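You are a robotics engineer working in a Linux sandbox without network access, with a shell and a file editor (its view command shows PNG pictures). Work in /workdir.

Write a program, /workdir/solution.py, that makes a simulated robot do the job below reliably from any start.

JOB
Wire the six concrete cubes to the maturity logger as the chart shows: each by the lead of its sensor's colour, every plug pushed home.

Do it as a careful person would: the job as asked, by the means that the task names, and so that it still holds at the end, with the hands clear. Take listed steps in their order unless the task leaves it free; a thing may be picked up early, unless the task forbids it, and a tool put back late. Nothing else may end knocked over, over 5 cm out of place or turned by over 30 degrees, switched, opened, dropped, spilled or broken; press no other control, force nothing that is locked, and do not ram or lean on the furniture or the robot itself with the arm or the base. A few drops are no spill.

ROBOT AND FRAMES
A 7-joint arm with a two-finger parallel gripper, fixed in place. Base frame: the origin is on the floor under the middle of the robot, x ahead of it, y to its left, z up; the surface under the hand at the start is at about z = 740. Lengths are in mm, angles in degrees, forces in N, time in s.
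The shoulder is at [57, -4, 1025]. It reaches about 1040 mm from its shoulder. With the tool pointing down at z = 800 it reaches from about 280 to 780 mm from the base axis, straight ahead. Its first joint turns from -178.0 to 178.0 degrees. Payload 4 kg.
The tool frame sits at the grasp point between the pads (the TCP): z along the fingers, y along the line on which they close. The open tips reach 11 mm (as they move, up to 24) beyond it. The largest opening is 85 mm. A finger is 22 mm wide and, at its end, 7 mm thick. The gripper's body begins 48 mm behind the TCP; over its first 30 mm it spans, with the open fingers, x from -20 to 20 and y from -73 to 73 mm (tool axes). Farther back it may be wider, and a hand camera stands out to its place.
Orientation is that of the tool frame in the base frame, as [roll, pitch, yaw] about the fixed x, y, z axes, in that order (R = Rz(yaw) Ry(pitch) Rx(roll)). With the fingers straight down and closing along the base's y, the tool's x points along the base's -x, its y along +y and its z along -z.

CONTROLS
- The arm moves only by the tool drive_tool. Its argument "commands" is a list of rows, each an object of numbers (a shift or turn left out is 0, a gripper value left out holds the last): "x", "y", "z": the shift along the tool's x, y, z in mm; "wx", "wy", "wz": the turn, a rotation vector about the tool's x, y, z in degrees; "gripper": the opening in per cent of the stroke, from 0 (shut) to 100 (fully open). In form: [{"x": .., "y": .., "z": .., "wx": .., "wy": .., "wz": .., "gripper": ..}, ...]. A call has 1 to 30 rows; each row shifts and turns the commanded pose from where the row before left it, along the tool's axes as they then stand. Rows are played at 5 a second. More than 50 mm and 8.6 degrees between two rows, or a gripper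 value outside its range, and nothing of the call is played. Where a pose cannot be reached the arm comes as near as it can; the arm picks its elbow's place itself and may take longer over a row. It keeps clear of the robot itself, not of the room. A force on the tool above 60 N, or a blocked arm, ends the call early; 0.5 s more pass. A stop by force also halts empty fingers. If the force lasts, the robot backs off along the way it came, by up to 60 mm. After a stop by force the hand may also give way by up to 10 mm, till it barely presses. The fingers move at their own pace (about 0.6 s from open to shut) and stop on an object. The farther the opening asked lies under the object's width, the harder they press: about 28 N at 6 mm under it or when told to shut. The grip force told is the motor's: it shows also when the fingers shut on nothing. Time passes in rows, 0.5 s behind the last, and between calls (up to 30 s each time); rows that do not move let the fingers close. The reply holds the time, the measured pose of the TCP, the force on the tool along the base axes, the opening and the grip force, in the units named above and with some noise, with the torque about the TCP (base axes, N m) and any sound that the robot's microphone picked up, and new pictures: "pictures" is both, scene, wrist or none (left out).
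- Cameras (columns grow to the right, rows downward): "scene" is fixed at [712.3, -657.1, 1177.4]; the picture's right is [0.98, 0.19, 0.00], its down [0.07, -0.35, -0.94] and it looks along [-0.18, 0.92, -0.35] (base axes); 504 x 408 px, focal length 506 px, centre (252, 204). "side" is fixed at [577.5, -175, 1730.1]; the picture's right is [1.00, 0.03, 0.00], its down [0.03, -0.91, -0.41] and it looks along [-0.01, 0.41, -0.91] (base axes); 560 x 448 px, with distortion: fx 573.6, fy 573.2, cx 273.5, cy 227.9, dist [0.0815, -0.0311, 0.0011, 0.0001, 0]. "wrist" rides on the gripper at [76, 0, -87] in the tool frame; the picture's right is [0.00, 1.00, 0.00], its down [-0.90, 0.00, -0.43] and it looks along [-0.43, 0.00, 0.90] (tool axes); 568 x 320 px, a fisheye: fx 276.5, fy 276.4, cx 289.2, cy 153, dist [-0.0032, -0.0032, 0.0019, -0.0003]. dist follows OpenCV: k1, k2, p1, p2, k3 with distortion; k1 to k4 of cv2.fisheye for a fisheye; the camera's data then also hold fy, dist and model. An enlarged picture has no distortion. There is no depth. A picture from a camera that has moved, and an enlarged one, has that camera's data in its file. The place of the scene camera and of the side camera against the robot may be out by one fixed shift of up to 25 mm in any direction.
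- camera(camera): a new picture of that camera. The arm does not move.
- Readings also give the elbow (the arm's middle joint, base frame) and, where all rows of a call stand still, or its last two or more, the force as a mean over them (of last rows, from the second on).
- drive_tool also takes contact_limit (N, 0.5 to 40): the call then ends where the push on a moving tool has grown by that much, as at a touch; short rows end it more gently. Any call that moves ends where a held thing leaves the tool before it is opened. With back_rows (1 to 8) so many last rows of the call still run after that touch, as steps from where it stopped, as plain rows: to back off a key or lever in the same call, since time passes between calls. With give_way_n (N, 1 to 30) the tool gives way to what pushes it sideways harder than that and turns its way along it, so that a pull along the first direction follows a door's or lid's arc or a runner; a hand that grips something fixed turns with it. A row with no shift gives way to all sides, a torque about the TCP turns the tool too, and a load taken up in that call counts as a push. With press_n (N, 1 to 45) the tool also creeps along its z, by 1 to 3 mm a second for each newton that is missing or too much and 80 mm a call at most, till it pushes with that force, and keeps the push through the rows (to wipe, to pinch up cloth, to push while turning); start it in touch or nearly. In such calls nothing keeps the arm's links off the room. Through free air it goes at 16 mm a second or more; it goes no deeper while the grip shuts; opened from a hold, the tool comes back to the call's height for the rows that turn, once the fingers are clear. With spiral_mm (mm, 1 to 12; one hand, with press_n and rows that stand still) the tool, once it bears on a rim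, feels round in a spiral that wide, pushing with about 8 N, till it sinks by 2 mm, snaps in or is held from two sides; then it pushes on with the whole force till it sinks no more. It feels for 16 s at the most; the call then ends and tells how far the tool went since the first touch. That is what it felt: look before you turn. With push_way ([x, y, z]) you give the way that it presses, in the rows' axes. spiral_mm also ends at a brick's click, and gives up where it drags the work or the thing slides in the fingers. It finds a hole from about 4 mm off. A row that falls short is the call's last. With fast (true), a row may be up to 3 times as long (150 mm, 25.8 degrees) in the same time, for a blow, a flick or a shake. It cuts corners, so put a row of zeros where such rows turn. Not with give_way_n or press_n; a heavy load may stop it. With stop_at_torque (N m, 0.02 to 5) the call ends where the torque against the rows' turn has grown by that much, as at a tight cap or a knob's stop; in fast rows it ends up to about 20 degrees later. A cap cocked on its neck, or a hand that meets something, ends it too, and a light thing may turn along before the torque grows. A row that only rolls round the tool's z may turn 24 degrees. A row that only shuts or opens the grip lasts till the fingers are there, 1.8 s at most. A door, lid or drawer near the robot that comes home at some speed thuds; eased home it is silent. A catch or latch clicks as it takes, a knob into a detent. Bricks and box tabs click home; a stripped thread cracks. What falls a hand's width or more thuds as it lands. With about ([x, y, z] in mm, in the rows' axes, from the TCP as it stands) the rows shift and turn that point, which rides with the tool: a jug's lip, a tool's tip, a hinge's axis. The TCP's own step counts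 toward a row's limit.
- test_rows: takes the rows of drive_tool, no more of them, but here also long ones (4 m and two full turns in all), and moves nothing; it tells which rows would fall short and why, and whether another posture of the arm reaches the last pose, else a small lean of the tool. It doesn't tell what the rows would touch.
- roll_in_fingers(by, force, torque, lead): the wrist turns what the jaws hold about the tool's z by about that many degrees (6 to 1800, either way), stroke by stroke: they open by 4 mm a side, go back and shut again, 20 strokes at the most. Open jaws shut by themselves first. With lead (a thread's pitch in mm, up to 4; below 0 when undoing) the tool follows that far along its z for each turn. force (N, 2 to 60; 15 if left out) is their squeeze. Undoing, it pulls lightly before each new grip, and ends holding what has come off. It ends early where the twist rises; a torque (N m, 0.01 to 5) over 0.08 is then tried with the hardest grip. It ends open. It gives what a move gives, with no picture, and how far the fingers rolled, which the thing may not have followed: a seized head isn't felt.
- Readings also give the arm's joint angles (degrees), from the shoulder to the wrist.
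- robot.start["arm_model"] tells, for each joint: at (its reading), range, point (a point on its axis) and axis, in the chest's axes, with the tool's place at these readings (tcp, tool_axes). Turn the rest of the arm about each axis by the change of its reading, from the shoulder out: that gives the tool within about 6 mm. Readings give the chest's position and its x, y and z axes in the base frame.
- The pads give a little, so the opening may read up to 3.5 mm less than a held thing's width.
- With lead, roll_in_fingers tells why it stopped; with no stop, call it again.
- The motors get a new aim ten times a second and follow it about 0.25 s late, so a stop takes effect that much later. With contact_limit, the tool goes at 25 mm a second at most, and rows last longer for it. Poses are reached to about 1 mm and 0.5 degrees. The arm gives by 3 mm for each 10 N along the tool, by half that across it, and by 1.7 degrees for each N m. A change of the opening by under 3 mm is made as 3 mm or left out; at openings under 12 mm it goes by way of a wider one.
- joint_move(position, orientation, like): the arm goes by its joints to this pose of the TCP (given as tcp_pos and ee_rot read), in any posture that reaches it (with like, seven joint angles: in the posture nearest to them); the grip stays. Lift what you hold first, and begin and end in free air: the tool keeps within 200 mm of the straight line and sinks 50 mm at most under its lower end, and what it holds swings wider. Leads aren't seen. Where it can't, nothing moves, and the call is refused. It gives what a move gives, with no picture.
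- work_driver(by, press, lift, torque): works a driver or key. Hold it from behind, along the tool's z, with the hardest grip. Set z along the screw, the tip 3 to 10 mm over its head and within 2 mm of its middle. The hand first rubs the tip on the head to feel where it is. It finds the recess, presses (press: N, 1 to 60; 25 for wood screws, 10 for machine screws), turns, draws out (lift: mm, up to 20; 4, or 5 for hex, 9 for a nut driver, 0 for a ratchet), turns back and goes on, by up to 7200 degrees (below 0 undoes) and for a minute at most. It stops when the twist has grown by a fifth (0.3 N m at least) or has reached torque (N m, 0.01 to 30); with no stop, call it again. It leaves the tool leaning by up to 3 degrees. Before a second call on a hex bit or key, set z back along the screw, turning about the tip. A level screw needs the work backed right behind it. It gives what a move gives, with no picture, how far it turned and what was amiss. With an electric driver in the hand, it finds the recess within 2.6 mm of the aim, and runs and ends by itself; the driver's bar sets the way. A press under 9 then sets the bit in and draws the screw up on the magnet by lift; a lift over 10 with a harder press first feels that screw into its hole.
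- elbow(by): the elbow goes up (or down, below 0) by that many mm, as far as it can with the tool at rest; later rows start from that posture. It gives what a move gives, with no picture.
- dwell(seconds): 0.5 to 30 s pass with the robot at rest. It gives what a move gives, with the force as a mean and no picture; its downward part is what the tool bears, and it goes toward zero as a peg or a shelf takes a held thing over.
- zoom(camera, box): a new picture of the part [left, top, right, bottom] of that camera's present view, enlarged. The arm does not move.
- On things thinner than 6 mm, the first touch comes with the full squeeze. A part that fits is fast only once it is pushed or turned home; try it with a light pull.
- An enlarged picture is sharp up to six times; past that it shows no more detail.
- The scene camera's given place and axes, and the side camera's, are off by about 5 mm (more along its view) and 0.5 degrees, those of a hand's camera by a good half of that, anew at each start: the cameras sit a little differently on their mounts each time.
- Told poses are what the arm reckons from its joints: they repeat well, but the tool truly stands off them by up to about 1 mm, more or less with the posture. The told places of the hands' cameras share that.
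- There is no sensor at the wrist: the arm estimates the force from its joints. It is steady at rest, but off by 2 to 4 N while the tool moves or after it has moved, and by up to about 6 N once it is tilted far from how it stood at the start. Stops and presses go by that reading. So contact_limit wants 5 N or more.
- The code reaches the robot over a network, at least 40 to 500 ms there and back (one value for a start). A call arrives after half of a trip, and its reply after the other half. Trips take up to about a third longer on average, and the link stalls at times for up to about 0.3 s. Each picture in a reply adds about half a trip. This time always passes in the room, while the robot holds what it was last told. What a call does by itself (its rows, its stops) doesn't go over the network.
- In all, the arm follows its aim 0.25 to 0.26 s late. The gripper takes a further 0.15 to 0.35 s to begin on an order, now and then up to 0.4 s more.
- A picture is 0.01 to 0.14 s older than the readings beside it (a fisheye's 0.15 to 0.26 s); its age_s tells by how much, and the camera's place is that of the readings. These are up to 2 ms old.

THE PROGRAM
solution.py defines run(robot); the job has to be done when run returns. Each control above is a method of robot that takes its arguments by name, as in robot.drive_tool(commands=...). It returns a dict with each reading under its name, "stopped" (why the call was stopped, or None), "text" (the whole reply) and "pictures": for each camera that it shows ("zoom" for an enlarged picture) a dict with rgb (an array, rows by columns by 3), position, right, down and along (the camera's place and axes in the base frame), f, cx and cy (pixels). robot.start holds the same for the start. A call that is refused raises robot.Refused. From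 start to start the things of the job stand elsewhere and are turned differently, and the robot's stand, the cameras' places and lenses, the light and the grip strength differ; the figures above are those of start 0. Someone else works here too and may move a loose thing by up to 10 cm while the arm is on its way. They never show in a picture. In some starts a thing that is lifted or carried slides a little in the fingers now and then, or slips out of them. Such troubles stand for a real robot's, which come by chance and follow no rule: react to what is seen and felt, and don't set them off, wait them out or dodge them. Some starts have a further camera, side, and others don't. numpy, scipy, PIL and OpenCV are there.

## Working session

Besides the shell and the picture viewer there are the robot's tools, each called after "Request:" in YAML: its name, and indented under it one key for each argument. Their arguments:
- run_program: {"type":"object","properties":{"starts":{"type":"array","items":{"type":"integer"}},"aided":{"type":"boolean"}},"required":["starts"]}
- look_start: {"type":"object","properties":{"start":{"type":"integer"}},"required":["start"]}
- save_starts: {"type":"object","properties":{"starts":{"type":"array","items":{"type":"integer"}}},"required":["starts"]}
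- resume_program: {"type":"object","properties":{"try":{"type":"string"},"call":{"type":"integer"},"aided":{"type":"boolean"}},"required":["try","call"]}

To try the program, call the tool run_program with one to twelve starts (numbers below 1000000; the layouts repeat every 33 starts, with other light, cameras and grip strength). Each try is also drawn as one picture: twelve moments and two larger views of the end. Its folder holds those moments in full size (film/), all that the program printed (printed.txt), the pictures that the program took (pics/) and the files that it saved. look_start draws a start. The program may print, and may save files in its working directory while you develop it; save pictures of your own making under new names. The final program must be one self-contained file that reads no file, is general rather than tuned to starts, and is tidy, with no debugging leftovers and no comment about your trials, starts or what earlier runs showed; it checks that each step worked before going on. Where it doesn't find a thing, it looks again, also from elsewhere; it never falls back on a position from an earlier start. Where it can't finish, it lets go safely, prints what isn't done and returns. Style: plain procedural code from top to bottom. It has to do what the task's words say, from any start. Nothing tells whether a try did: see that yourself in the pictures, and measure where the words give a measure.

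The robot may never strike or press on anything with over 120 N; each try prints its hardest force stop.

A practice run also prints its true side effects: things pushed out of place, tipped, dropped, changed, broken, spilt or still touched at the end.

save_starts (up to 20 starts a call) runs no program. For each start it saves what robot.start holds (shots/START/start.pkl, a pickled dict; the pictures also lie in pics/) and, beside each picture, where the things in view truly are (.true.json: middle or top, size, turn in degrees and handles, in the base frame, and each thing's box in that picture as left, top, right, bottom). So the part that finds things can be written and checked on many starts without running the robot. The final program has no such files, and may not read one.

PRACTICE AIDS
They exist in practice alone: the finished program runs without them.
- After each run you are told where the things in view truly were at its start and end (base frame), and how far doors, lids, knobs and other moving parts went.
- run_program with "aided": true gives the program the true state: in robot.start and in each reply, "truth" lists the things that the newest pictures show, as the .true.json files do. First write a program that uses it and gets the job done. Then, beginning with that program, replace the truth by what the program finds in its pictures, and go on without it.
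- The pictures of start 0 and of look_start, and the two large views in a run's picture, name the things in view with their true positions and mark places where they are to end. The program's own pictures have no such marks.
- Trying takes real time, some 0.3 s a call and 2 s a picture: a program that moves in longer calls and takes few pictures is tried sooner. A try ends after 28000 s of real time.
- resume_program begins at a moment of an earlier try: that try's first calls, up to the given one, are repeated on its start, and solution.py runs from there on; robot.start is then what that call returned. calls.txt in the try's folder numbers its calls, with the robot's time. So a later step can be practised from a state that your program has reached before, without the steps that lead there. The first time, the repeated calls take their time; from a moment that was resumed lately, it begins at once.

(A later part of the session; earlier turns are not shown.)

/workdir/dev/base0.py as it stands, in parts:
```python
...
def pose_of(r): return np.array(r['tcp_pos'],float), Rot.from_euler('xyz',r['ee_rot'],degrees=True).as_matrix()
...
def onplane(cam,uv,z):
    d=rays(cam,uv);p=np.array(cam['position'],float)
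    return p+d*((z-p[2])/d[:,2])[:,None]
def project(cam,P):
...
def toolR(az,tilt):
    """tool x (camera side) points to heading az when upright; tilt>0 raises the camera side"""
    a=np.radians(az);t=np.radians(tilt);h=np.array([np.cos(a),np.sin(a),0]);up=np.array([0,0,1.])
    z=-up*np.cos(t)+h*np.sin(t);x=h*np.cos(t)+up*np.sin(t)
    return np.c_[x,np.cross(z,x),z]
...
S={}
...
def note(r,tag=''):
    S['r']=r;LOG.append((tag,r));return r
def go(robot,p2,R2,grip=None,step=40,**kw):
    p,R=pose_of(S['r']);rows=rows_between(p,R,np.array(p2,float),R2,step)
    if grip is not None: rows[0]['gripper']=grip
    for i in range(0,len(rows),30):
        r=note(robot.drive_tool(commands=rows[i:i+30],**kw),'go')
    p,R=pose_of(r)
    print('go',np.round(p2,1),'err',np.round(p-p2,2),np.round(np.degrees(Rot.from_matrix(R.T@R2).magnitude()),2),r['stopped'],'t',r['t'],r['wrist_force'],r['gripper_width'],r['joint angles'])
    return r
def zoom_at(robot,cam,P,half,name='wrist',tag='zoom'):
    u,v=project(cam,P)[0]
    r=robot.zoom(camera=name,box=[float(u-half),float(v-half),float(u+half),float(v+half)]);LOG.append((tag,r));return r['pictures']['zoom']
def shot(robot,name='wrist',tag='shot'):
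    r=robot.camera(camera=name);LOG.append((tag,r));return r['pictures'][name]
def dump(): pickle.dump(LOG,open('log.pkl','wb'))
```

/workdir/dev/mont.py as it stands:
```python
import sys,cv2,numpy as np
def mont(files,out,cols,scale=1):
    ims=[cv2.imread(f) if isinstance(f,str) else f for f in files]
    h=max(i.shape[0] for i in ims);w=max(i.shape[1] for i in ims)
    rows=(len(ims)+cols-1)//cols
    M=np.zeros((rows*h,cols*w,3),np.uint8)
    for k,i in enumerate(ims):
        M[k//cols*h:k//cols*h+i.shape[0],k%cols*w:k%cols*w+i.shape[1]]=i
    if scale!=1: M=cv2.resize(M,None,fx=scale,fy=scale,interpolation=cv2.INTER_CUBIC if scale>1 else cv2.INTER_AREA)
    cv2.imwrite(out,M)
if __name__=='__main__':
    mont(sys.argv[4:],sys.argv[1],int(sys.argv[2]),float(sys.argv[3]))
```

View /workdir/dev/a.png

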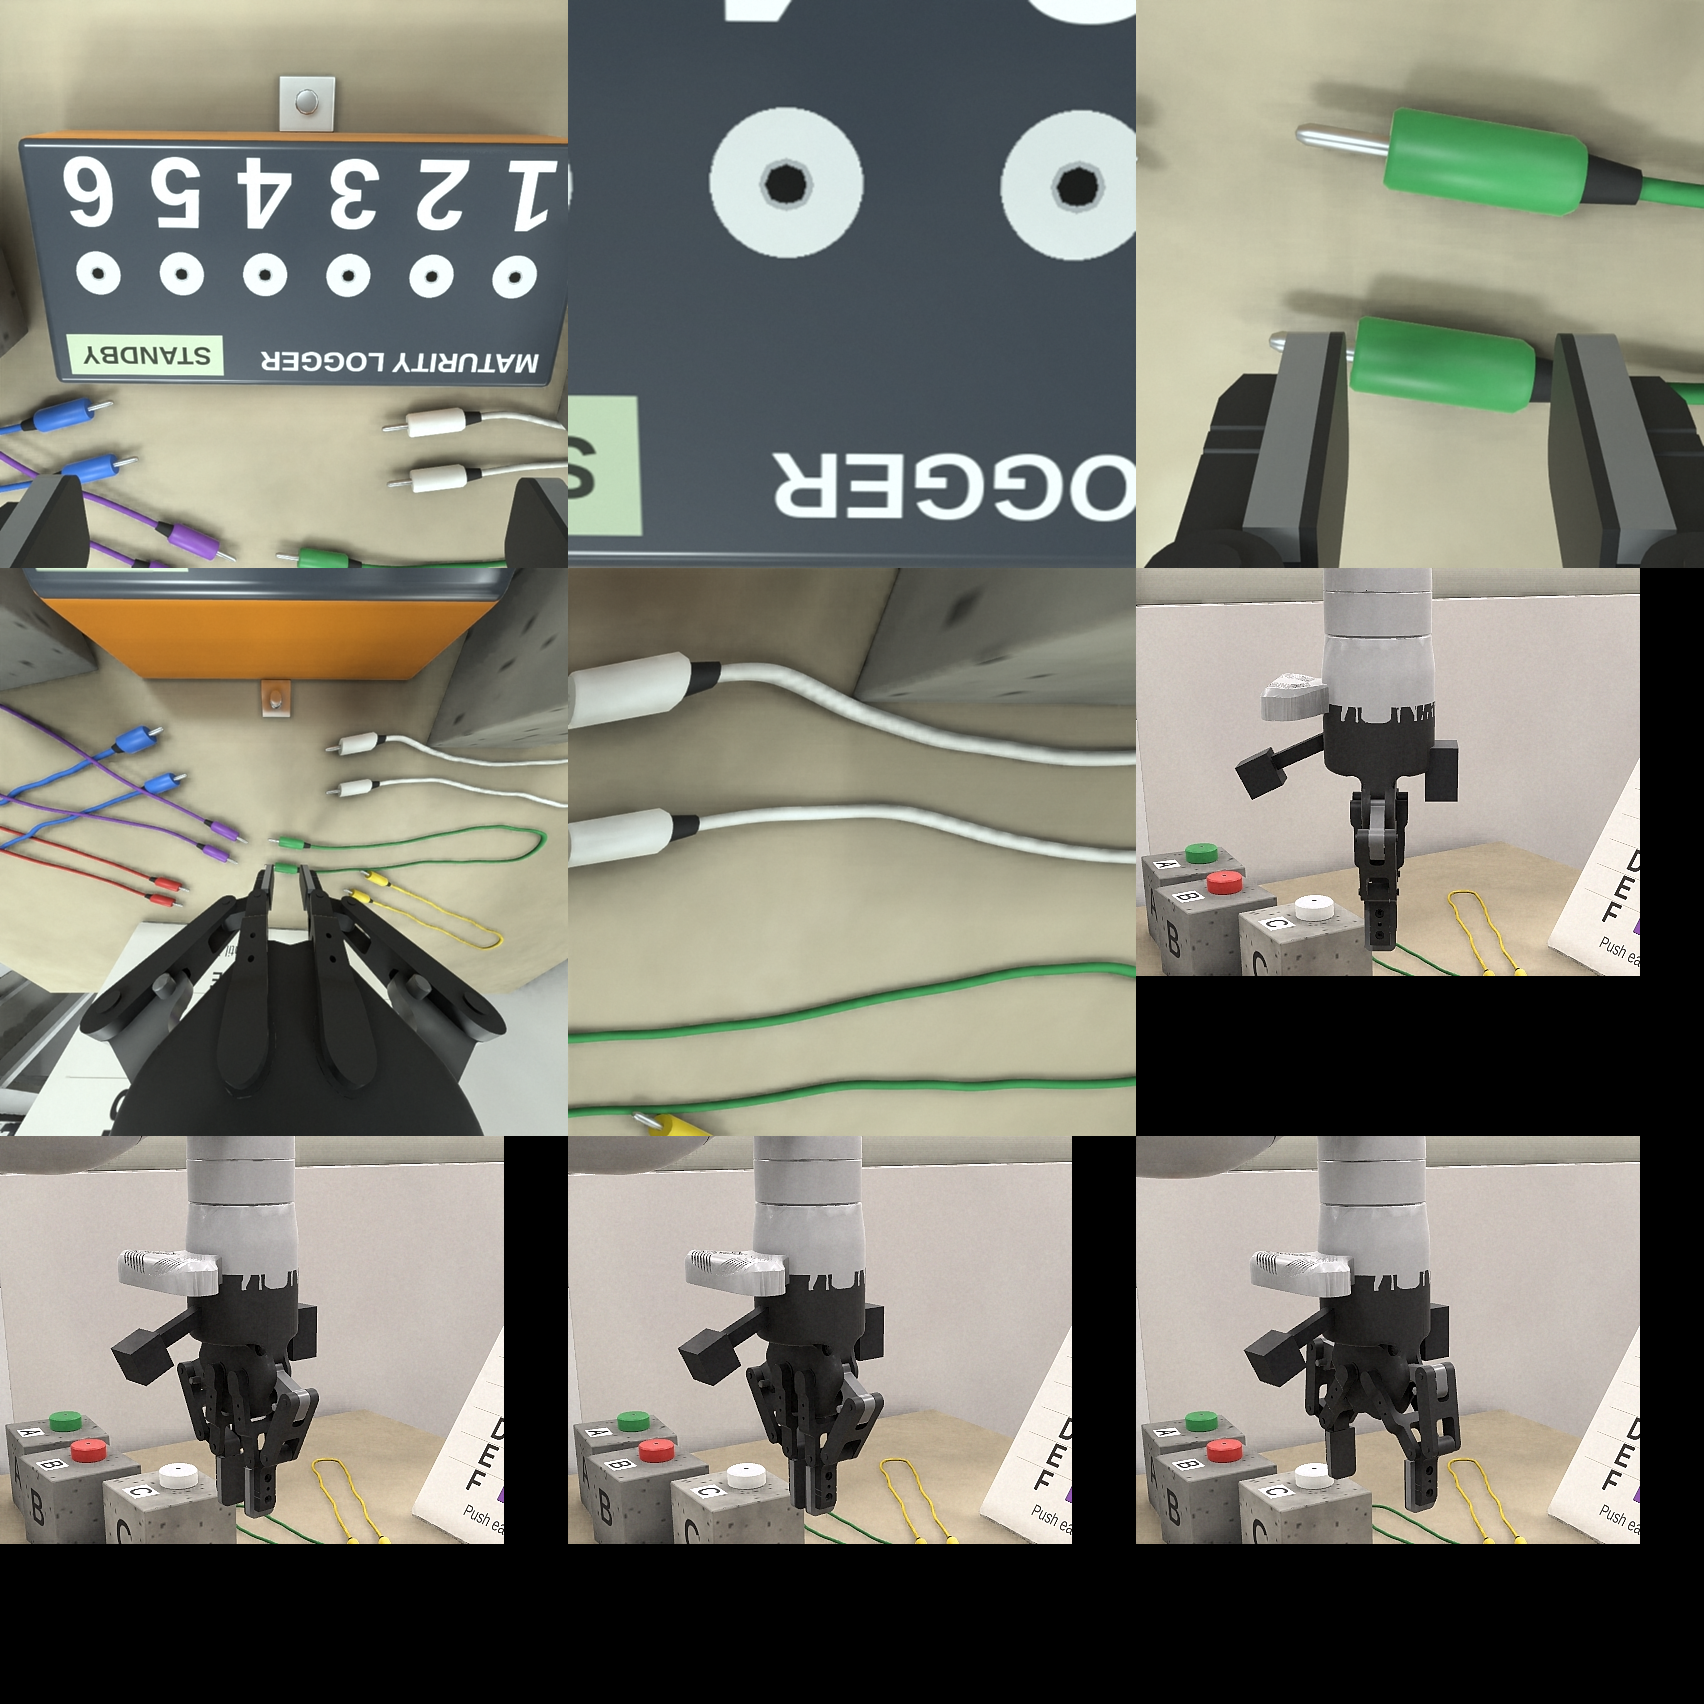

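```bash
cd /workdir; python3 - <<'E'
import sys;sys.path.insert(0,'dev')
from base0 import *
import json,glob
L=pickle.load(open('runs/003_start0/log.pkl','rb'))
Z=[r['pictures']['zoom'] for t,r in L if 'zoom' in r.get('pictures',{})]
print(L[0][1].keys()); print(L[0][1]['text'])
print([r for t,r in L if t==''][0]['text'])
z=Z[2]
def P(z,uv,h): return onplane(z,uv,h)
q=P(z,[[1297-1136,133],[1389-1136,146],[1586-1136,177],[1642-1136,189],[1490-1136,120],[1477-1136,202]],746)
print(q.round(1));print(np.linalg.norm(np.diff(q,axis=0),axis=1))
z=Z[0]
for h in (780,785,790):
    q=P(z,[[98,273],[181,274],[265,275],[348,275],[431,276],[514,276]],h);print(h,np.linalg.norm(np.diff(q,axis=0),axis=1),q.mean(0))
for s in range(33):
    th={}
    for f in glob.glob(f'shots/{s}/pics/*.true.json'):
        for t in json.load(open(f))['things']: th[(t['name'],tuple(t['centre']))]=t
    out=[]
    for c in 'white green yellow blue red'.split():
        pl=[t for t in th.values() if t['name']==c+' probe plug'];ld=[t for t in th.values() if t['name']==c+' probe lead'][0]
        cen=np.array([t['centre'] for t in pl])[:,:2];far=np.array(ld['centre'][:2]);d=cen.mean(0)-far
        yw=pl[0]['yaw']+90;yw=yw if np.cos(np.radians(yw))*d[0]+np.sin(np.radians(yw))*d[1]>0 else yw+180
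        b=np.degrees(np.arctan2(cen[0,1],cen[0,0]-57))
        out.append('%s r%4.0f a%5.0f'%(c[0],np.hypot(cen[:,0]-57,cen[:,1]).max(),(yw-b+180)%360-180))
    print(s,' | '.join(out))
E
```

```text
dict_keys(['stopped', 'text', 't', 'tcp_pos', 'ee_rot', 'wrist_force', 'wrist_torque', 'gripper_width', 'gripper_force', 'joint angles', 'elbow', "joints allow a turn about the tool's z of", 'chest position', 'chest axes', 'truth', 'pictures'])
t: 1.9
tcp_pos: [535.7, 75.4, 939.4]
ee_rot: [180.0, 0.0, -134.8]
wrist_force: [0.7, -0.6, 1.3]
wrist_torque: [0.05, 0.15, 0.02]
gripper_width: 85.2
gripper_force: 0.0
joint angles: [-28.9, 50.9, -75.6, 87.1, 49.6, 80.7, 175.6]
elbow: [338.2, -165.1, 1294.7]
joints allow a turn about the tool's z of: [360.0, -10.0]
chest position: [-0.0, -0.1, 1024.8]
chest axes: [[1.0, 0.0, 0.0], [0.0, 1.0, 0.0], [0.0, 0.0, 1.0]]
t: 11.8
tcp_pos: [559.1, -0.1, 939.7]
ee_rot: [179.7, -0.1, -167.9]
wrist_force: [-0.1, 0.2, 0.9]
mean force: [-0.05, 0.16, 0.89]
wrist_torque: [-0.13, 0.02, 0.07]
gripper_width: 25.7
gripper_force: 0.1
joint angles: [-36.6, 67.2, -96.9, 83.2, 67.6, 98.9, 142.3]
elbow: [362.1, -240.0, 1193.8]
chest position: [-0.0, -0.1, 1024.8]
chest axes: [[1.0, 0.0, 0.0], [0.0, 1.0, 0.0], [0.0, 0.0, 1.0]]
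[[655.7 192.5 746. ]
 [647.7 203.4 746. ]
 [630.6 227.5 746. ]
 [626.  234.9 746. ]
 [634.5 211.  746. ]
 [644.8 219.  746. ]]
[13.50709283 29.54614741  8.68847135 25.36534106 13.05212615]
780 [34.17863816 34.62812686 34.23121718 34.26519891 34.23107879] [521.42466941  74.38841615 780.        ]
785 [33.48054506 33.92085302 33.53205016 33.56533782 33.5319146 ] [520.59695966  73.29592399 785.        ]
790 [32.78245197 33.21357919 32.83288315 32.86547673 32.83275041] [519.76924991  72.20343183 790.        ]
0 w r 547 a  -57 | g r 660 a  -75 | y r 668 a -103 | b r 638 a  148 | r r 800 a  100
1 w r 618 a -117 | g r 738 a  -84 | y r 777 a -110 | b r 650 a  133 | r r 653 a   97
2 w r 538 a  -55 | g r 531 a  -70 | y r 609 a  -66 | b r 528 a  120 | r r 671 a   86
3 w r 551 a  -63 | g r 608 a  -65 | y r 634 a  -67 | b r 653 a  111 | r r 711 a  114
4 w r 589 a  -64 | g r 503 a  -67 | y r 643 a  -45 | b r 593 a  124 | r r 686 a  106
5 w r 473 a  -56 | g r 539 a  -55 | y r 557 a  -57 | b r 572 a  139 | r r 598 a  141
6 w r 560 a  -97 | g r 586 a  -74 | y r 644 a  -62 | b r 617 a   99 | r r 630 a  106
7 w r 392 a  -80 | g r 481 a  -52 | y r 553 a  -77 | b r 491 a  122 | r r 621 a  114
8 w r 566 a  -65 | g r 595 a  -49 | y r 704 a  -69 | b r 642 a  133 | r r 788 a  110
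9 w r 523 a  -70 | g r 621 a  -63 | y r 650 a -100 | b r 620 a  132 | r r 760 a  110
10 w r 565 a  -83 | g r 672 a  -84 | y r 704 a  -89 | b r 626 a  117 | r r 750 a  107
11 w r 594 a  -81 | g r 688 a  -84 | y r 678 a  -99 | b r 590 a  112 | r r 765 a  116
12 w r 463 a  -38 | g r 618 a  -60 | y r 588 a  -70 | b r 547 a  112 | r r 735 a  126
13 w r 477 a  -28 | g r 548 a  -66 | y r 528 a  -95 | b r 526 a  131 | r r 632 a  105
14 w r 449 a  -75 | g r 523 a  -76 | y r 634 a  -59 | b r 551 a  120 | r r 544 a  155
15 w r 526 a  -56 | g r 586 a  -27 | y r 651 a  -66 | b r 678 a  119 | r r 720 a  139
16 w r 575 a  -79 | g r 701 a  -47 | y r 700 a  -92 | b r 611 a   93 | r r 816 a  107
17 w r 693 a  -87 | g r 675 a -112 | y r 762 a -103 | b r 698 a  103 | r r 792 a  124
18 w r 657 a  -73 | g r 730 a  -57 | y r 768 a -104 | b r 664 a  125 | r r 836 a  108
19 w r 525 a  -90 | g r 665 a  -55 | y r 677 a  -74 | b r 624 a  154 | r r 588 a  152
20 w r 555 a  -40 | g r 615 a  -71 | y r 722 a  -73 | b r 655 a  130 | r r 783 a   94
21 w r 561 a -105 | g r 670 a  -73 | y r 730 a  -75 | b r 670 a  107 | r r 791 a  119
22 w r 484 a  -48 | g r 556 a  -34 | y r 590 a -117 | b r 586 a  128 | r r 648 a  138
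23 w r 562 a  -67 | g r 658 a  -92 | y r 660 a  -60 | b r 574 a  132 | r r 741 a   90
24 w r 458 a  -63 | g r 534 a  -37 | y r 578 a  -52 | b r 550 a  126 | r r 711 a  143
25 w r 627 a  -99 | g r 669 a  -68 | y r 714 a  -80 | b r 645 a  108 | r r 765 a  120
26 w r 460 a  -64 | g r 561 a  -72 | y r 607 a  -69 | b r 561 a  131 | r r 688 a  123
27 w r 495 a  -52 | g r 550 a  -29 | y r 623 a  -96 | b r 598 a  140 | r r 712 a  127
28 w r 583 a -113 | g r 654 a  -96 | y r 707 a  -96 | b r 624 a  115 | r r 756 a  131
29 w r 467 a  -87 | g r 578 a  -76 | y r 572 a  -62 | b r 543 a  161 | r r 699 a  106
30 w r 532 a  -81 | g r 610 a  -89 | y r 687 a  -72 | b r 587 a  123 | r r 692 a   97
31 w r 522 a  -58 | g r 606 a  -79 | y r 677 a  -59 | b r 605 a  138 | r r 724 a  116
32 w r 592 a  -73 | g r 722 a  -93 | y r 726 a  -62 | b r 672 a  118 | r r 626 a  148
```

```bash
cd /workdir; cat > dev/kin0.py <<'E'
def make_arm(start):
    m=start['arm_model'];C=np.array(start['chest axes'],float).T;o=np.array(start['chest position'],float)
    ax=np.array(m['axis'],float)@C.T
    U,_,Vt=np.linalg.svd(C@np.array(m['tool_axes'],float).T)
    return dict(at=np.radians(m['at']),lim=np.radians(m['range']),point=np.array(m['point'])@C.T+o,axis=ax/np.linalg.norm(ax,axis=1)[:,None],tcp=C@np.array(m['tcp'])+o,R=U@Vt)
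def fk(arm,q):
    q=np.atleast_2d(q);n=len(q);R=np.tile(np.eye(3),(n,1,1));t=np.zeros((n,3));P=np.zeros((n,7,3));A=np.zeros((n,7,3))
    for j in range(7):
        a=arm['axis'][j];p=arm['point'][j];P[:,j]=R@p+t;A[:,j]=R@a
        K=np.array([[0,-a[2],a[1]],[a[2],0,-a[0]],[-a[1],a[0],0]]);d=q[:,j]-arm['at'][j]
        E=np.eye(3)+np.sin(d)[:,None,None]*K+(1-np.cos(d))[:,None,None]*(K@K)
        R=R@E;t=P[:,j]-R@p
    return R@arm['tcp']+t,R@arm['R'],P,A
def ik(arm,p,R,q,iters=60,margin=0.1):
    q=np.atleast_2d(q).copy();lo=arm['lim'][:,0]+margin;hi=arm['lim'][:,1]-margin
    for _ in range(iters):
        pc,Rc,P,A=fk(arm,q)
        e=np.c_[(p-pc)/300,Rot.from_matrix(R@Rc.transpose(0,2,1)).as_rotvec()]
        J=np.concatenate([np.cross(A,pc[:,None]-P)/300,A],2).transpose(0,2,1)
        w=np.clip(np.minimum(q-lo,hi-q)/0.3,0.02,1)
        Jw=J*w[:,None,:]
        dq=(Jw.transpose(0,2,1)@np.linalg.solve(Jw@J.transpose(0,2,1)+1e-3*np.eye(6),e[:,:,None]))[:,:,0]
        dq/=np.maximum(1,np.abs(dq).max(1)/0.3)[:,None]
        q=np.clip(q+dq,lo,hi)
    pc,Rc,P,A=fk(arm,q)
    err=np.linalg.norm(p-pc,axis=1)+300*Rot.from_matrix(R@Rc.transpose(0,2,1)).magnitude()
    return q,err
def best_posture(arm,p,R,sign=0):
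    b=np.arctan2(p[1],p[0]);seeds=[]
    for q3 in (-1,-0.5,0,0.5,1):
        for q7 in (-2.5,-1,1,2.5):
            if sign*q7>=0: seeds.append([-b+q3*0.5,0.7,q3,1.4,0,1.0,q7]);seeds.append([b+q3*0.5,0.7,q3,1.4,0,1.0,q7])
    q,err=ik(arm,np.array(p,float),R,np.array(seeds))
    m=np.minimum(q-arm['lim'][:,0],arm['lim'][:,1]-q).min(1)
    cost=err+0.5*np.abs(q[:,2])+0.2*np.abs(q[:,4])-2*np.minimum(m,0.4)+5*(q[:,1]<0)
    i=np.argmin(cost);return q[i],err[i]
def jgo(robot,arm,p,R,sign=0):
    q,e=best_posture(arm,p,R,sign)
    r=note(robot.joint_move(position=[float(v) for v in p],orientation=[float(v) for v in Rot.from_matrix(R).as_euler('xyz',degrees=True)],like=[float(v) for v in np.degrees(q)]),'jgo')
    print('jgo',np.round(p,1),np.degrees(q).round(),round(e,2),'->',r['joint angles'],r['tcp_pos'],r['t'])
    return r
E
python3 - <<'E'
import sys;sys.path.insert(0,'dev')
from base0 import *
exec(open('dev/kin0.py').read())
s=pickle.load(open('shots/0/start.pkl','rb'));arm=make_arm(s)
L=pickle.load(open('runs/003_start0/log.pkl','rb'))
for t,r in L:
    if t=='go':
        p,R,P,A=fk(arm,np.radians(r['joint angles']));p0,R0=pose_of(r);print((p[0]-p0).round(1),np.degrees(Rot.from_matrix(R[0].T@R0).magnitude()).round(2),(P[0,3]-r['elbow']).round(1))
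print(fk(arm,np.zeros(7))[2].round(1),fk(arm,np.zeros(7))[3].round(2),fk(arm,np.zeros(7))[:2])
for name,p in (('logger',[521,73,805]),('A',[240,410,875]),('F',[830,-240,875]),('near',[400,0,805]),('nearB',[330,0,875])):
  print(name,np.degrees(np.arctan2(p[1],p[0])).round())
  for az in range(0,360,20):
    q,e=best_posture(arm,p,toolR(az,-40));
    if e<1:print('  ',az,np.degrees(q).round())
E
```

```text
[-0.1  0.   0.3] 0.08 [-0.6  0.3  0.2]
[ 0.5 -0.1  0.6] 0.06 [-0.  -0.1  0.2]
[ 0.1  0.1 -0.1] 0.1 [-0.1 -0.8 -0.1]
[0.2 0.4 0.3] 0.1 [-0.7 -0.1 -0.1]
[-0.3 -0.1 -0.4] 0.12 [-0.   0.1 -0.6]
[ 0.1 -0.  -0.1] 0.07 [ 0.1 -0.2 -0.4]
[ 0.1 -0.   0.2] 0.07 [0.6 0.3 0.2]
[0.3 0.5 0.3] 0.2 [-0.1 -0.2  0.6]
[[[ 6.0000e+01 -1.0000e-01  8.9640e+02]
  [ 6.0000e+01 -5.5000e+00  1.0248e+03]
  [ 6.0000e+01 -1.1800e+01  1.2351e+03]
  [ 6.0000e+01 -5.5000e+00  1.4455e+03]
  [ 6.0000e+01  9.0000e-01  1.6540e+03]
  [ 6.0000e+01  1.1000e+00  1.7599e+03]
  [ 6.0100e+01  1.3000e+00  1.9274e+03]]] [[[ 0.  0.  1.]
  [-0.  1.  0.]
  [-0.  0. -1.]
  [-0.  1. -0.]
  [-0. -0. -1.]
  [-0.  1. -0.]
  [-0. -0. -1.]]] (array([[6.01238807e+01, 1.28659111e+00, 2.06940594e+03]]), array([[[-9.99999798e-01,  5.61356643e-04,  2.98302466e-04],
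        [-5.61333858e-04, -9.99999840e-01,  7.64600171e-05],
        [ 2.98345340e-04,  7.62925543e-05,  9.99999953e-01]]]))
logger 8.0
   0 [  6.  67.   0.  51.  -4. 102.  -5.]
   20 [ 12.  67.   1.  52.   5. 101.   7.]
   40 [18. 64.  0. 58. 14. 96. 19.]
   60 [24. 60.  1. 68. 22. 86. 28.]
   80 [29. 55.  0. 81. 31. 74. 35.]
   100 [31. 50. -1. 95. 43. 62. 38.]
   120 [ 33.  45.  -1. 109.  60.  49.  36.]
   140 [ 35.  41.   3. 122.  85.  36.  28.]
   160 [  16.   40.  -14.  133.  -61.  -43. -162.]
   180 [   5.   39.  -14.  139.  -26.  -41. -166.]
   200 [ -20.   42.  -28.  139.   -5.  -35. -150.]
   220 [ -40.   48.  -42.  131.    7.  -16. -131.]
   240 [-19.  42.  -5. 121. -81.  36. -29.]
   260 [-17.  45.  -2. 107. -56.  49. -38.]
   280 [-14.  50.   1.  93. -42.  63. -37.]
   300 [-11.  55.  -1.  79. -29.  75. -35.]
   320 [ -5.  60.   0.  67. -22.  87. -27.]
   340 [ -0.  65.  -1.  57. -12.  96. -18.]
A 60.0
   0 [ 47.  48.   0.  81. -29.  82. -35.]
   20 [ 52.  53.  -0.  69. -20.  93. -27.]
   40 [ 58.  57.  -1.  60. -11. 101. -17.]
   60 [ 64.  59.  -0.  56.  -3. 105.  -4.]
   80 [ 70.  58.  -0.  57.   7. 104.   9.]
   100 [76. 56. -0. 63. 15. 99. 21.]
   120 [81. 51. -3. 73. 25. 90. 29.]
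   140 [85. 46. -4. 85. 34. 79. 36.]
   160 [88. 40. -4. 98. 44. 66. 41.]
   180 [ 88.  34.  -6. 112.  57.  54.  43.]
   200 [ 90.  29.  -1. 125.  76.  39.  42.]
   220 [  75.   25.  -12.  135.  -72.  -34. -147.]
   260 [ 49.  23.  -8. 139.  33. -23. 169.]
   280 [ 44.  26.  -1. 132. -95.  32. -36.]
   300 [ 43.  31.   4. 120. -68.  45. -43.]
   320 [ 39.  36.  -1. 107. -49.  56. -45.]
   340 [ 43.  42.   0.  94. -38.  70. -41.]
F -16.0
   120 [ -6.  63.  -0.  45.  41.  53. 106.]
   140 [-10.  56.   1.  62.  36.  31. 124.]
   160 [-24.  55. -15.  67.  37.  22. 150.]
   180 [ -23.   55.   -0.   64.  -33.   27. -132.]
   200 [ -28.   61.    1.   51.  -42.   47. -109.]
   220 [ -31.   75.   -3.   20.  -36.   74. -102.]
near 0.0
   0 [-1. 53. -1. 87.  0. 81. -0.]
   20 [ 7. 52. -0. 89.  8. 79.  8.]
   40 [14. 50. -1. 94. 17. 74. 15.]
   60 [ 20.  47.  -2. 101.  27.  67.  19.]
   80 [ 26.  44.  -2. 111.  38.  58.  22.]
   100 [ 33.  41.   1. 123.  52.  48.  21.]
   120 [ 36.  38.   0. 135.  77.  41.  10.]
   240 [-36.  38.  -0. 135. -77.  41. -10.]
   260 [-34.  41.  -2. 123. -51.  47. -21.]
   280 [-27.  44.   1. 112. -38.  58. -22.]
   300 [-20.  47.   2. 102. -27.  67. -19.]
   320 [-14.  50.   2.  94. -18.  74. -14.]
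   340 [-8. 52. -0. 89. -8. 79. -8.]
nearB 0.0
   0 [  1.  39.   3. 101.  -1.  80.   2.]
   20 [  9.  38.   0. 102.   7.  79.   8.]
   40 [ 15.  37.  -2. 106.  16.  76.  13.]
   60 [ 22.  34.  -3. 113.  25.  70.  18.]
   80 [ 29.  30.  -4. 121.  34.  63.  21.]
   100 [ 37.  26.  -4. 131.  45.  55.  23.]
   260 [-38.  26.   2. 131. -44.  55. -23.]
   280 [-31.  30.   3. 121. -33.  63. -22.]
   300 [-23.  34.   2. 113. -24.  70. -18.]
   320 [-16.  37.   1. 106. -16.  76. -13.]
   340 [ -9.  38.  -1. 102.  -7.  79.  -8.]
```

```bash
cd /workdir; cat > dev/e2.py <<'E'
def touch(robot,d,mm,lim=8,step=2.0,**kw):
    p,R=pose_of(S['r']);v=R.T@np.array(d,float);n=int(np.ceil(mm/step))
    r=note(robot.drive_tool(commands=[dict(x=float(v[0]*mm/n),y=float(v[1]*mm/n),z=float(v[2]*mm/n))]*n,contact_limit=lim,**kw),'touch')
    print('touch',r['text'].replace('\n',' | ')[:420]);return r
def grip(robot,g):
    r=note(robot.drive_tool(commands=[dict(gripper=g)]),'grip');print('grip',g,r['gripper_width'],r['gripper_force'],r['tcp_pos'],r['wrist_force'],r['t']);return r
def run(robot):
    S['r']=robot.start;arm=make_arm(robot.start)
    F=np.array([610,140,740.])
    jgo(robot,arm,F+[0,0,150],toolR(315,0))
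    for g in (30,14):
        go(robot,F+[0,0,35],toolR(315,0),grip=g)
        touch(robot,[0,0,-1],20)
        r=note(robot.dwell(seconds=0.5));print(r['tcp_pos'],r['mean force'],r['gripper_width'])
    go(robot,F+[0,0,150],toolR(315,0),grip=30)
    P=np.array([645,212,746.]);R=toolR(305,50)
    go(robot,P+[0,0,120],R)
    tip=np.array([0,0,22.])
    go(robot,P+[0,0,30]-R@tip,R)
    c=shot(robot);zoom_at(robot,c,P,70)
    go(robot,P+[0,0,10]-R@tip,R)
    touch(robot,[0,0,-1],16)
    r=note(robot.dwell(seconds=0.5));print(r['tcp_pos'],r['mean force'],r['gripper_width'])
    p,_=pose_of(r)
    go(robot,p+[0,0,2],R)
    c=shot(robot);zoom_at(robot,c,P,70)
    grip(robot,0)
    zoom_at(robot,c,P,70)
    cs=shot(robot,'side');zoom_at(robot,cs,P,45,'side')
    go(robot,p+[0,0,150],R)
    c=shot(robot);zoom_at(robot,c,P+[0,0,150],70)
    cs=shot(robot,'scene');zoom_at(robot,cs,P+[0,0,150],42,'scene')
    K=np.array([535,61,785.])
    R=toolR(250,-40)
    go(robot,K+[0,0,100]-R@tip,R)
    go(robot,K+[0,0,50]-R@tip,R)
    c=shot(robot);zoom_at(robot,c,K+[0,0,30],90)
    cs=shot(robot,'scene');zoom_at(robot,cs,K+[0,0,50],42,'scene')
    dump()
E
cat dev/base0.py dev/kin0.py dev/e2.py > solution.py
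```

```text
(no output)
```

Request:
run_program:
  starts: [0]

```text
start 0: the program ran to its end; ended at 42 s after 33 calls; force stops 0; side effects: ml green lead a is still touched; picture: runs/004_start0/film.png
truly, at the start (base frame, mm): green probe lead middle [534.0, 343.0, 742.0]; green probe plug middle [645.0, 212.0, 746.0], turned -145.0 degrees; green probe plug middle [675.0, 233.0, 746.0], turned 36.0 degrees; red probe lead middle [881.0, -22.0, 744.0]; red probe plug middle [808.0, 141.0, 746.0], turned -159.0 degrees; red probe plug middle [843.0, 148.0, 746.0], turned -158.0 degrees; white probe lead middle [430.0, 326.0, 742.0]; white probe plug middle [539.0, 185.0, 746.0], turned -126.0 degrees; white probe plug middle [560.0, 214.0, 746.0], turned 54.0 degrees; blue probe lead middle [835.0, -22.0, 743.0]; blue probe plug middle [672.0, 47.0, 746.0], turned -118.0 degrees; blue probe plug middle [690.0, 78.0, 746.0], turned -119.0 degrees; yellow probe lead middle [558.0, 504.0, 742.0]; yellow probe plug middle [597.0, 331.0, 746.0], turned 19.0 degrees; yellow probe plug middle [631.0, 342.0, 746.0], turned 19.0 degrees; purple probe lead middle [762.0, -6.0, 744.0]
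truly, at the end (base frame, mm): green probe lead middle [523.0, 254.0, 805.0]; green probe plug middle [536.0, 66.0, 835.0], turned -116.0 degrees; green probe plug middle [676.0, 234.0, 746.0], turned 35.0 degrees; red probe lead middle [881.0, -22.0, 744.0]; red probe plug middle [808.0, 141.0, 746.0], turned -159.0 degrees; red probe plug middle [843.0, 148.0, 746.0], turned -158.0 degrees; white probe lead middle [430.0, 326.0, 742.0]; white probe plug middle [539.0, 185.0, 746.0], turned -126.0 degrees; white probe plug middle [560.0, 214.0, 746.0], turned 54.0 degrees; blue probe lead middle [835.0, -22.0, 743.0]; blue probe plug middle [672.0, 47.0, 746.0], turned -118.0 degrees; blue probe plug middle [690.0, 78.0, 746.0], turned -119.0 degrees; yellow probe lead middle [558.0, 504.0, 742.0]; yellow probe plug middle [597.0, 331.0, 746.0], turned 19.0 degrees; yellow probe plug middle [631.0, 342.0, 746.0], turned 19.0 degrees; purple probe lead middle [762.0, -6.0, 744.0]
.25, -0.01] | gripper_width: 25.7 | gripper_force: 0.3 | joint angles: [14.5, 52.2, 0.9, 79.7, -1.1, 47.8, -58.2] | elbow: [383.0, 78.0, 1283.1] | joints allow a turn about the tool's z of: [150.0, -280.0] | chest position: [-0.0, -0.1, 1024.8] | chest axes: [[1.0, 0.0, 0.0], [0.0, 1.0, 0.0
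[610.4, 139.8, 763.1] [0.64, -0.16, 0.22] 25.7
go [610. 140. 775.] err [-0.3 -0.1  0.3] 0.2 None t 18.2 [0.5, 0.1, 0.3] 11.6 [14.5, 51.3, 0.9, 79.0, -1.2, 49.9, -58.2]
touch t: 20.7 | tcp_pos: [609.7, 140.0, 763.2] | ee_rot: [179.9, 0.3, -45.0] | wrist_force: [-0.5, -0.3, 0.0] | wrist_torque: [-0.09, 0.14, 0.05] | gripper_width: 11.2 | gripper_force: 0.1 | joint angles: [14.6, 52.4, 1.0, 79.2, -1.3, 48.6, -58.1] | elbow: [384.0, 79.2, 1282.1] | joints allow a turn about the tool's z of: [150.0, -270.0] | chest position: [-0.0, -0.1, 1024.8] | chest axes: [[1.0, 0.0, 0.0], [0.0, 1.0, 0.0]
[609.9, 140.0, 763.2] [-0.35, -0.25, -0.17] 11.6
go [610. 140. 890.] err [-0.3  0.3  0.2] 0.32 None t 23.3 [-0.2, 1.4, 0.0] 25.7 [15.4, 42.3, 1.9, 73.3, -1.0, 64.3, -58.5]
go [645. 212. 866.] err [ 0.1  0.5 -0.2] 0.32 None t 25.4 [0.0, -0.6, 0.6] 25.7 [57.0, 59.8, 31.6, 70.2, 26.1, 60.8, -108.1]
go [635.3 225.8 790.1] err [-0.33 -0.81 -0.64] 0.33 None t 26.6 [-1.2, 0.6, 1.5] 25.7 [58.4, 67.6, 31.4, 69.6, 24.8, 57.4, -113.6]
go [635.3 225.8 770.1] err [0.37 0.79 0.56] 0.45 None t 28.0 [-0.4, 1.0, -0.1] 25.7 [58.6, 69.7, 31.5, 69.2, 24.6, 56.2, -115.1]
touch t: 30.2 | tcp_pos: [635.8, 226.7, 762.5] | ee_rot: [-179.8, -50.3, -55.2] | wrist_force: [-0.9, 0.7, 2.4] | wrist_torque: [-0.08, 0.26, -0.05] | gripper_width: 25.7 | gripper_force: 0.1 | joint angles: [58.5, 70.6, 31.5, 68.9, 24.3, 55.9, -115.4] | elbow: [272.8, 336.0, 1162.0] | joints allow a turn about the tool's z of: [110.0, -310.0] | chest position: [-0.0, -0.1, 1024.8] | chest axes: [[1.0, 0.0, 0.0], [0.0, 1.0
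[636.0, 226.6, 762.5] [-0.62, 0.75, 1.93] 25.7
go [636.  226.6 764.5] err [ 0.  0. -1.] 0.31 None t 32.2 [-0.4, 0.0, 0.8] 25.7 [58.1, 70.1, 31.1, 68.9, 24.2, 55.8, -114.8]
grip 0 12.4 28.0 [635.9, 226.1, 764.6] [-0.9, 0.3, 0.5] 33.8
go [636.  226.6 912.5] err [-0.5 -0.9 -0.2] 0.2 None t 35.8 [-1.6, -0.4, 0.3] 12.4 [58.9, 56.2, 32.8, 68.7, 25.6, 65.4, -105.2]
go [530.2  47.7 901.9] err [ 0.74  1.39 -0.15] 0.33 None t 39.7 [-1.3, -0.8, 0.3] 12.4 [-22.7, 32.4, -5.1, 108.2, -51.2, 51.1, -54.1]
go [530.2  47.7 851.9] err [-0.96 -0.01 -0.25] 0.13 None t 40.8 [-1.0, -1.8, 1.6] 12.4 [-23.6, 38.4, -6.3, 110.0, -54.8, 45.9, -47.1]
```

```bash
cd /workdir; cat > dev/show.py <<'E'
import sys,pickle,glob,cv2,numpy as np
sys.path.insert(0,'/workdir/dev')
from mont import mont
run=glob.glob('/workdir/runs/%s_*'%sys.argv[1].zfill(3))[0]
cols=int(sys.argv[2]);sc=float(sys.argv[3])
fs=sorted(glob.glob(run+'/pics/*.png'),key=lambda f:int(f.split('/')[-1].split('_')[0]))
if len(sys.argv)>4:
    want=[]
    for a in sys.argv[4:]:
        if '-' in a: x,y=a.split('-');want+=range(int(x),int(y)+1)
        else: want.append(int(a))
    fs=[f for f in fs if int(f.split('/')[-1].split('_')[0]) in want]
else: fs=[f for f in fs if 'zoom' in f]
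ims=[]
for f in fs:
    i=cv2.imread(f);cv2.putText(i,f.split('/')[-1][:-4],(5,25),0,0.8,(255,0,255),2);ims.append(i)
mont(ims,'/workdir/dev/a.png',cols,sc);print(len(ims))
E
head -c 1500 runs/004_start0/printed.txt; python3 dev/show.py 4 4 0.8
```

```text
jgo [610. 140. 890.] [ 14.  42.   0.  73.  -0.  64. -59.] 0.0 -> [15.5, 42.5, 2.2, 73.0, -1.4, 64.7, -58.2] [610.0, 140.6, 889.9] 11.4
go [610. 140. 775.] err [ 0.2 -0.3  0.1] 0.4 None t 13.1 [0.7, 0.9, 0.3] 25.7 [14.4, 51.0, 0.8, 79.6, -1.0, 49.0, -58.2]
touch t: 15.8 | tcp_pos: [610.3, 139.7, 763.0] | ee_rot: [-179.7, 0.0, -45.0] | wrist_force: [0.4, -0.3, 0.7] | wrist_torque: [-0.14, 0.25, -0.01] | gripper_width: 25.7 | gripper_force: 0.3 | joint angles: [14.5, 52.2, 0.9, 79.7, -1.1, 47.8, -58.2] | elbow: [383.0, 78.0, 1283.1] | joints allow a turn about the tool's z of: [150.0, -280.0] | chest position: [-0.0, -0.1, 1024.8] | chest axes: [[1.0, 0.0, 0.0], [0.0, 1.0, 0.0
[610.4, 139.8, 763.1] [0.64, -0.16, 0.22] 25.7
go [610. 140. 775.] err [-0.3 -0.1  0.3] 0.2 None t 18.2 [0.5, 0.1, 0.3] 11.6 [14.5, 51.3, 0.9, 79.0, -1.2, 49.9, -58.2]
touch t: 20.7 | tcp_pos: [609.7, 140.0, 763.2] | ee_rot: [179.9, 0.3, -45.0] | wrist_force: [-0.5, -0.3, 0.0] | wrist_torque: [-0.09, 0.14, 0.05] | gripper_width: 11.2 | gripper_force: 0.1 | joint angles: [14.6, 52.4, 1.0, 79.2, -1.3, 48.6, -58.1] | elbow: [384.0, 79.2, 1282.1] | joints allow a turn about the tool's z of: [150.0, -270.0] | chest position: [-0.0, -0.1, 1024.8] | chest axes: [[1.0, 0.0, 0.0], [0.0, 1.0, 0.0]
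[609.9, 140.0, 763.2] [-0.35, -0.25, -0.17] 11.6
go [610. 140. 890.] err [-0.3  0.3  0.2] 0.32 None t 23.3 [-0.2, 1.4, 0.0] 25.7 [15.4, 42.3, 1.9, 73.3, -1.0, 64.3, -58.5]
go [645. 212. 866.] err [ 0.1  0.5 -0.2] 0.32 None8
```

View /workdir/dev/a.png

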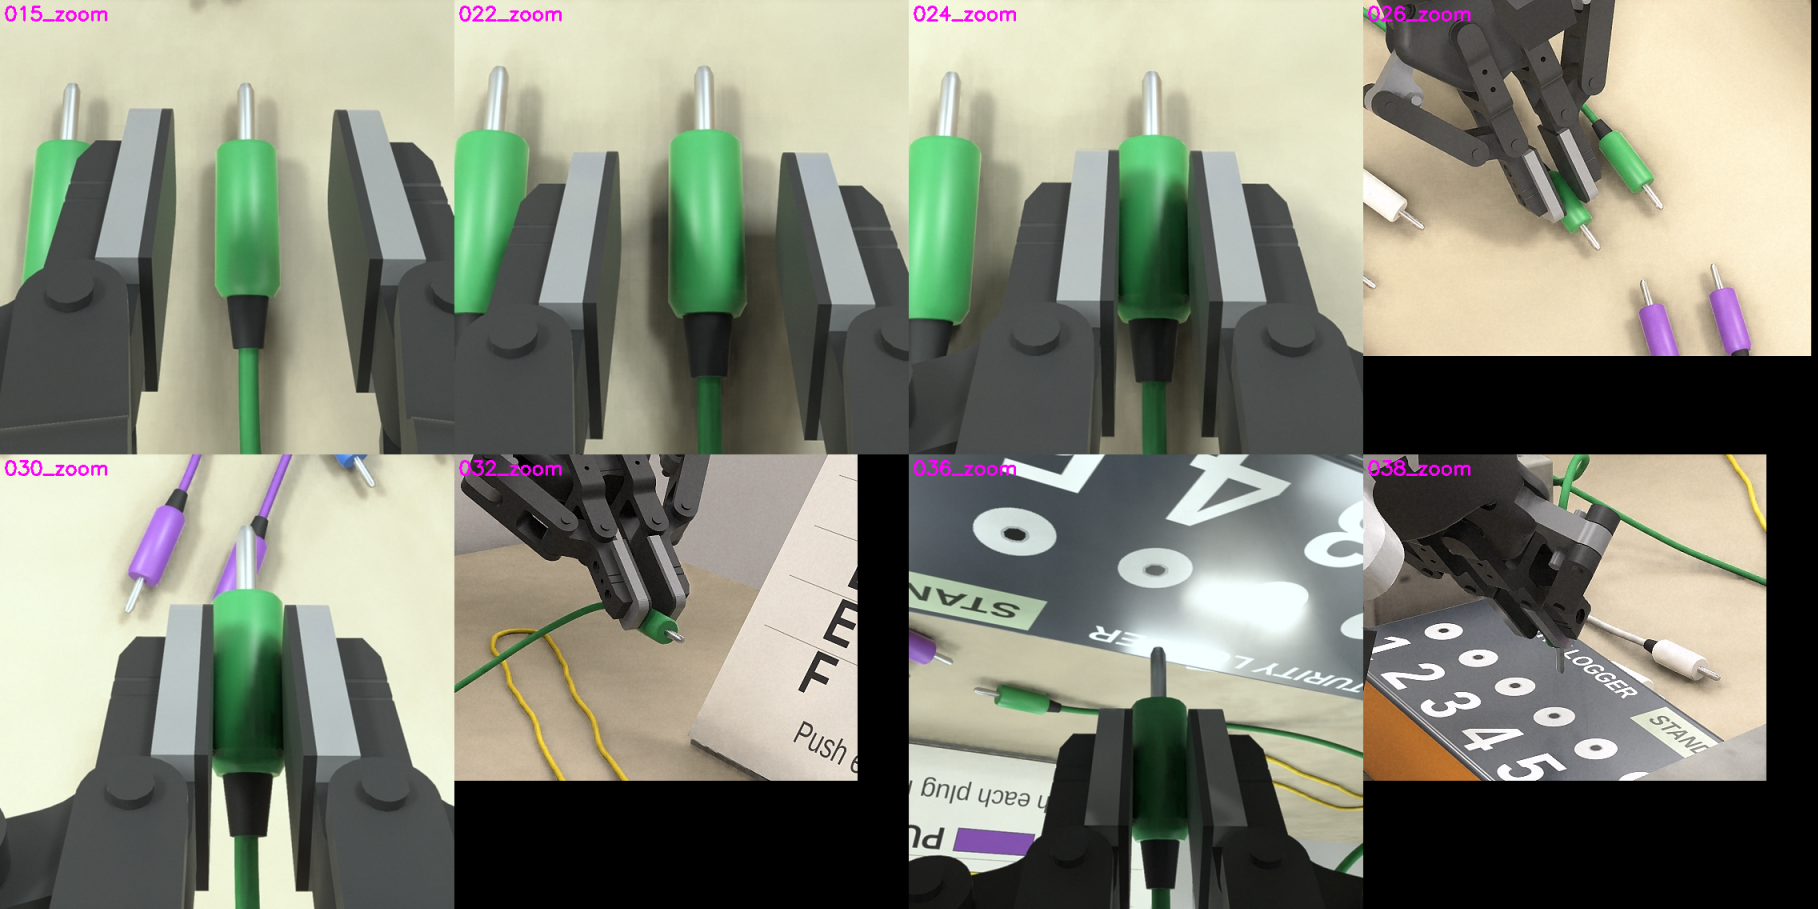

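```bash
cd /workdir; python3 - <<'E'
import sys;sys.path.insert(0,'dev')
from base0 import *
L=pickle.load(open('runs/004_start0/log.pkl','rb'))
Z=[r['pictures']['zoom'] for t,r in L if 'zoom' in r.get('pictures',{})]
G=[r for t,r in L if t=='go']
p,R=pose_of(G[-1]);print(R.T@(np.array([536,66,835])-p))
z=Z[6]
print(project(z,[[536,66,809],[536,66,823]]), R.T@(z['position']-p), R.T@z['along'])
for h in (783,785,787):print(onplane(z,[[307.5,144],[133,100]],h), onplane(z,[[311,241]],809))
print([r for t,r in L if t=='touch'][0]['text'][-300:],[r for t,r in L if t=='touch'][0]['stopped'])
E
python3 - <<'E'
s=open('/workdir/dev/e2.py').read()
open('/workdir/dev/util0.py','w').write(s[:s.index('def run')])
E
cat > dev/e3.py <<'E'
def run(robot):
    note(robot.dwell(seconds=0.5))
    p,R=pose_of(S['r'])
    go(robot,p+[-0.5,-3,-17],R)
    K=np.array([535,61,785.])
    c=shot(robot);zoom_at(robot,c,K+[0,0,8],47)
    r=touch(robot,[0,0,-1],12,lim=5,step=1);print(r['stopped'])
    zoom_at(robot,c,K+[0,0,8],47)
    p,R=pose_of(S['r'])
    r=note(robot.drive_tool(commands=[dict(x=0)]*5,press_n=30,spiral_mm=5,push_way=[float(v) for v in R.T@[0,0,-1]]));print(r['text'],r['stopped'],r.keys())
    zoom_at(robot,c,K+[0,0,8],70)
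    cs=shot(robot,'scene');zoom_at(robot,cs,K+[0,0,20],42,'scene')
    dump()
E
cat dev/base0.py dev/kin0.py dev/util0.py dev/e3.py > solution.py
```

```text
[-4.3287726  -0.14095102 25.25731301]
[[290.28104089 258.50501691]
 [290.20482005 331.40344262]] [ 77.23871963   0.74542871 -86.08817878] [-0.42670608  0.00104188  0.90438533]
[[533.6120304   69.38463568 783.        ]
 [558.50502873  44.22172198 783.        ]] [[529.96107332  60.14374573 809.        ]]
[[532.57061958  66.35326939 785.        ]
 [556.87858857  41.78172851 785.        ]] [[529.96107332  60.14374573 809.        ]]
[[531.52920876  63.3219031  787.        ]
 [555.25214841  39.34173505 787.        ]] [[529.96107332  60.14374573 809.        ]]
low a turn about the tool's z of: [150.0, -280.0]
chest position: [-0.0, -0.1, 1024.8]
chest axes: [[1.0, 0.0, 0.0], [0.0, 1.0, 0.0], [0.0, 0.0, 1.0]]
stopped in row 10: the force on the tool changed by as much as was asked; the commanded pose now lies on the row's line, as far along as the tool got stopped in row 10: the force on the tool changed by as much as was asked; the commanded pose now lies on the row's line, as far along as the tool got
```

Request:
resume_program:
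  try: "004_start0"
  call: 33

```text
start 0: the program ran to its end; ended at 53 s after 10 calls; force stops 0; side effects: ml green lead a is still touched; picture: runs/005_start0/film.png
truly, at the start (base frame, mm): green probe lead middle [534.0, 343.0, 742.0]; green probe plug middle [645.0, 212.0, 746.0], turned -145.0 degrees; green probe plug middle [675.0, 233.0, 746.0], turned 36.0 degrees; red probe lead middle [881.0, -22.0, 744.0]; red probe plug middle [808.0, 141.0, 746.0], turned -159.0 degrees; red probe plug middle [843.0, 148.0, 746.0], turned -158.0 degrees; white probe lead middle [430.0, 326.0, 742.0]; white probe plug middle [539.0, 185.0, 746.0], turned -126.0 degrees; white probe plug middle [560.0, 214.0, 746.0], turned 54.0 degrees; blue probe lead middle [835.0, -22.0, 743.0]; blue probe plug middle [672.0, 47.0, 746.0], turned -118.0 degrees; blue probe plug middle [690.0, 78.0, 746.0], turned -119.0 degrees; yellow probe lead middle [558.0, 504.0, 742.0]; yellow probe plug middle [597.0, 331.0, 746.0], turned 19.0 degrees; yellow probe plug middle [631.0, 342.0, 746.0], turned 19.0 degrees; purple probe lead middle [762.0, -6.0, 744.0]
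truly, at the end (base frame, mm): green probe lead middle [522.0, 254.0, 796.0]; green probe plug middle [535.0, 59.0, 804.0], turned -127.0 degrees; green probe plug middle [676.0, 234.0, 746.0], turned 35.0 degrees; red probe lead middle [881.0, -22.0, 744.0]; red probe plug middle [808.0, 141.0, 746.0], turned -159.0 degrees; red probe plug middle [843.0, 148.0, 746.0], turned -158.0 degrees; white probe lead middle [430.0, 326.0, 742.0]; white probe plug middle [539.0, 185.0, 746.0], turned -126.0 degrees; white probe plug middle [560.0, 214.0, 746.0], turned 54.0 degrees; blue probe lead middle [835.0, -22.0, 743.0]; blue probe plug middle [672.0, 47.0, 746.0], turned -118.0 degrees; blue probe plug middle [690.0, 78.0, 746.0], turned -119.0 degrees; yellow probe lead middle [558.0, 504.0, 742.0]; yellow probe plug middle [597.0, 331.0, 746.0], turned 19.0 degrees; yellow probe plug middle [631.0, 342.0, 746.0], turned 19.0 degrees; purple probe lead middle [762.0, -6.0, 744.0]
go [528.7  44.8 834.7] err [ 0.1 -1.   0. ] 0.1 None t 43.5 [-1.6, -0.9, 1.4] 12.4 [-24.4, 40.6, -6.8, 110.2, -55.9, 44.5, -44.5]
touch t: 45.3 | tcp_pos: [528.9, 44.2, 834.5] | ee_rot: [179.8, 39.8, -110.1] | wrist_force: [-1.2, -1.6, 1.9] | wrist_torque: [-0.05, -0.02, -0.01] | gripper_width: 12.4 | gripper_force: 27.7 | joint angles: [-24.2, 40.6, -6.7, 110.2, -55.9, 44.5, -44.6] | elbow: [307.2, -117.0, 1345.1] | joints allow a turn about the tool's z of: [140.0, -330.0] | chest position: [-0.0, -0.1, 1024.8] | chest axes: [[1.0, 0.0, 0.0], [0.0,
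stopped in row 4: the force on the tool changed by as much as was asked; the commanded pose now lies on the row's line, as far along as the tool got
t: 52.4
tcp_pos: [528.7, 41.0, 816.4]
ee_rot: [179.0, 44.6, -108.6]
wrist_force: [-2.8, -1.7, 2.0]
mean force: [-1.56, -1.51, 9.82]
wrist_torque: [0.02, 0.06, 0.08]
gripper_width: 11.6
gripper_force: 27.8
joint angles: [-28.4, 46.1, -8.6, 108.4, -57.2, 47.3, -38.0]
elbow: [322.8, -149.0, 1317.0]
joints allow a turn about the tool's z of: [150.0, -320.0]
the tool went since the first touch: [-0.6, -3.6, -17.9]
chest position: [-0.1, -0.1, 1024.8]
chest axes: [[1.0, 0.0, 0.0001], [0.0, 1.0, 0.0], [-0.0001, 0.0, 1.0]]
heard: snap
stopped in row 5: it sank and bears again, or is held from two sides; the commanded pose is now the measured one stopped in row 5: it sank and bears again, or is held from two sides; the commanded pose is now the measured one dict_keys(['stopped', 'text', 't', 'tcp_pos', 'ee_rot', 'wrist_force', 'mean force', 'wrist_torque', 'gripper_width', 'gripper_force', 'joint angles', 'elbow', "joints allow a turn about the tool's z of", 'the tool went since the first touch', 'chest position', 'chest axes', 'heard', 'stopped in row 5', 'pictures'])
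```

```bash
cd /workdir; python3 dev/show.py 5 4 0.8
```

```text
5
```

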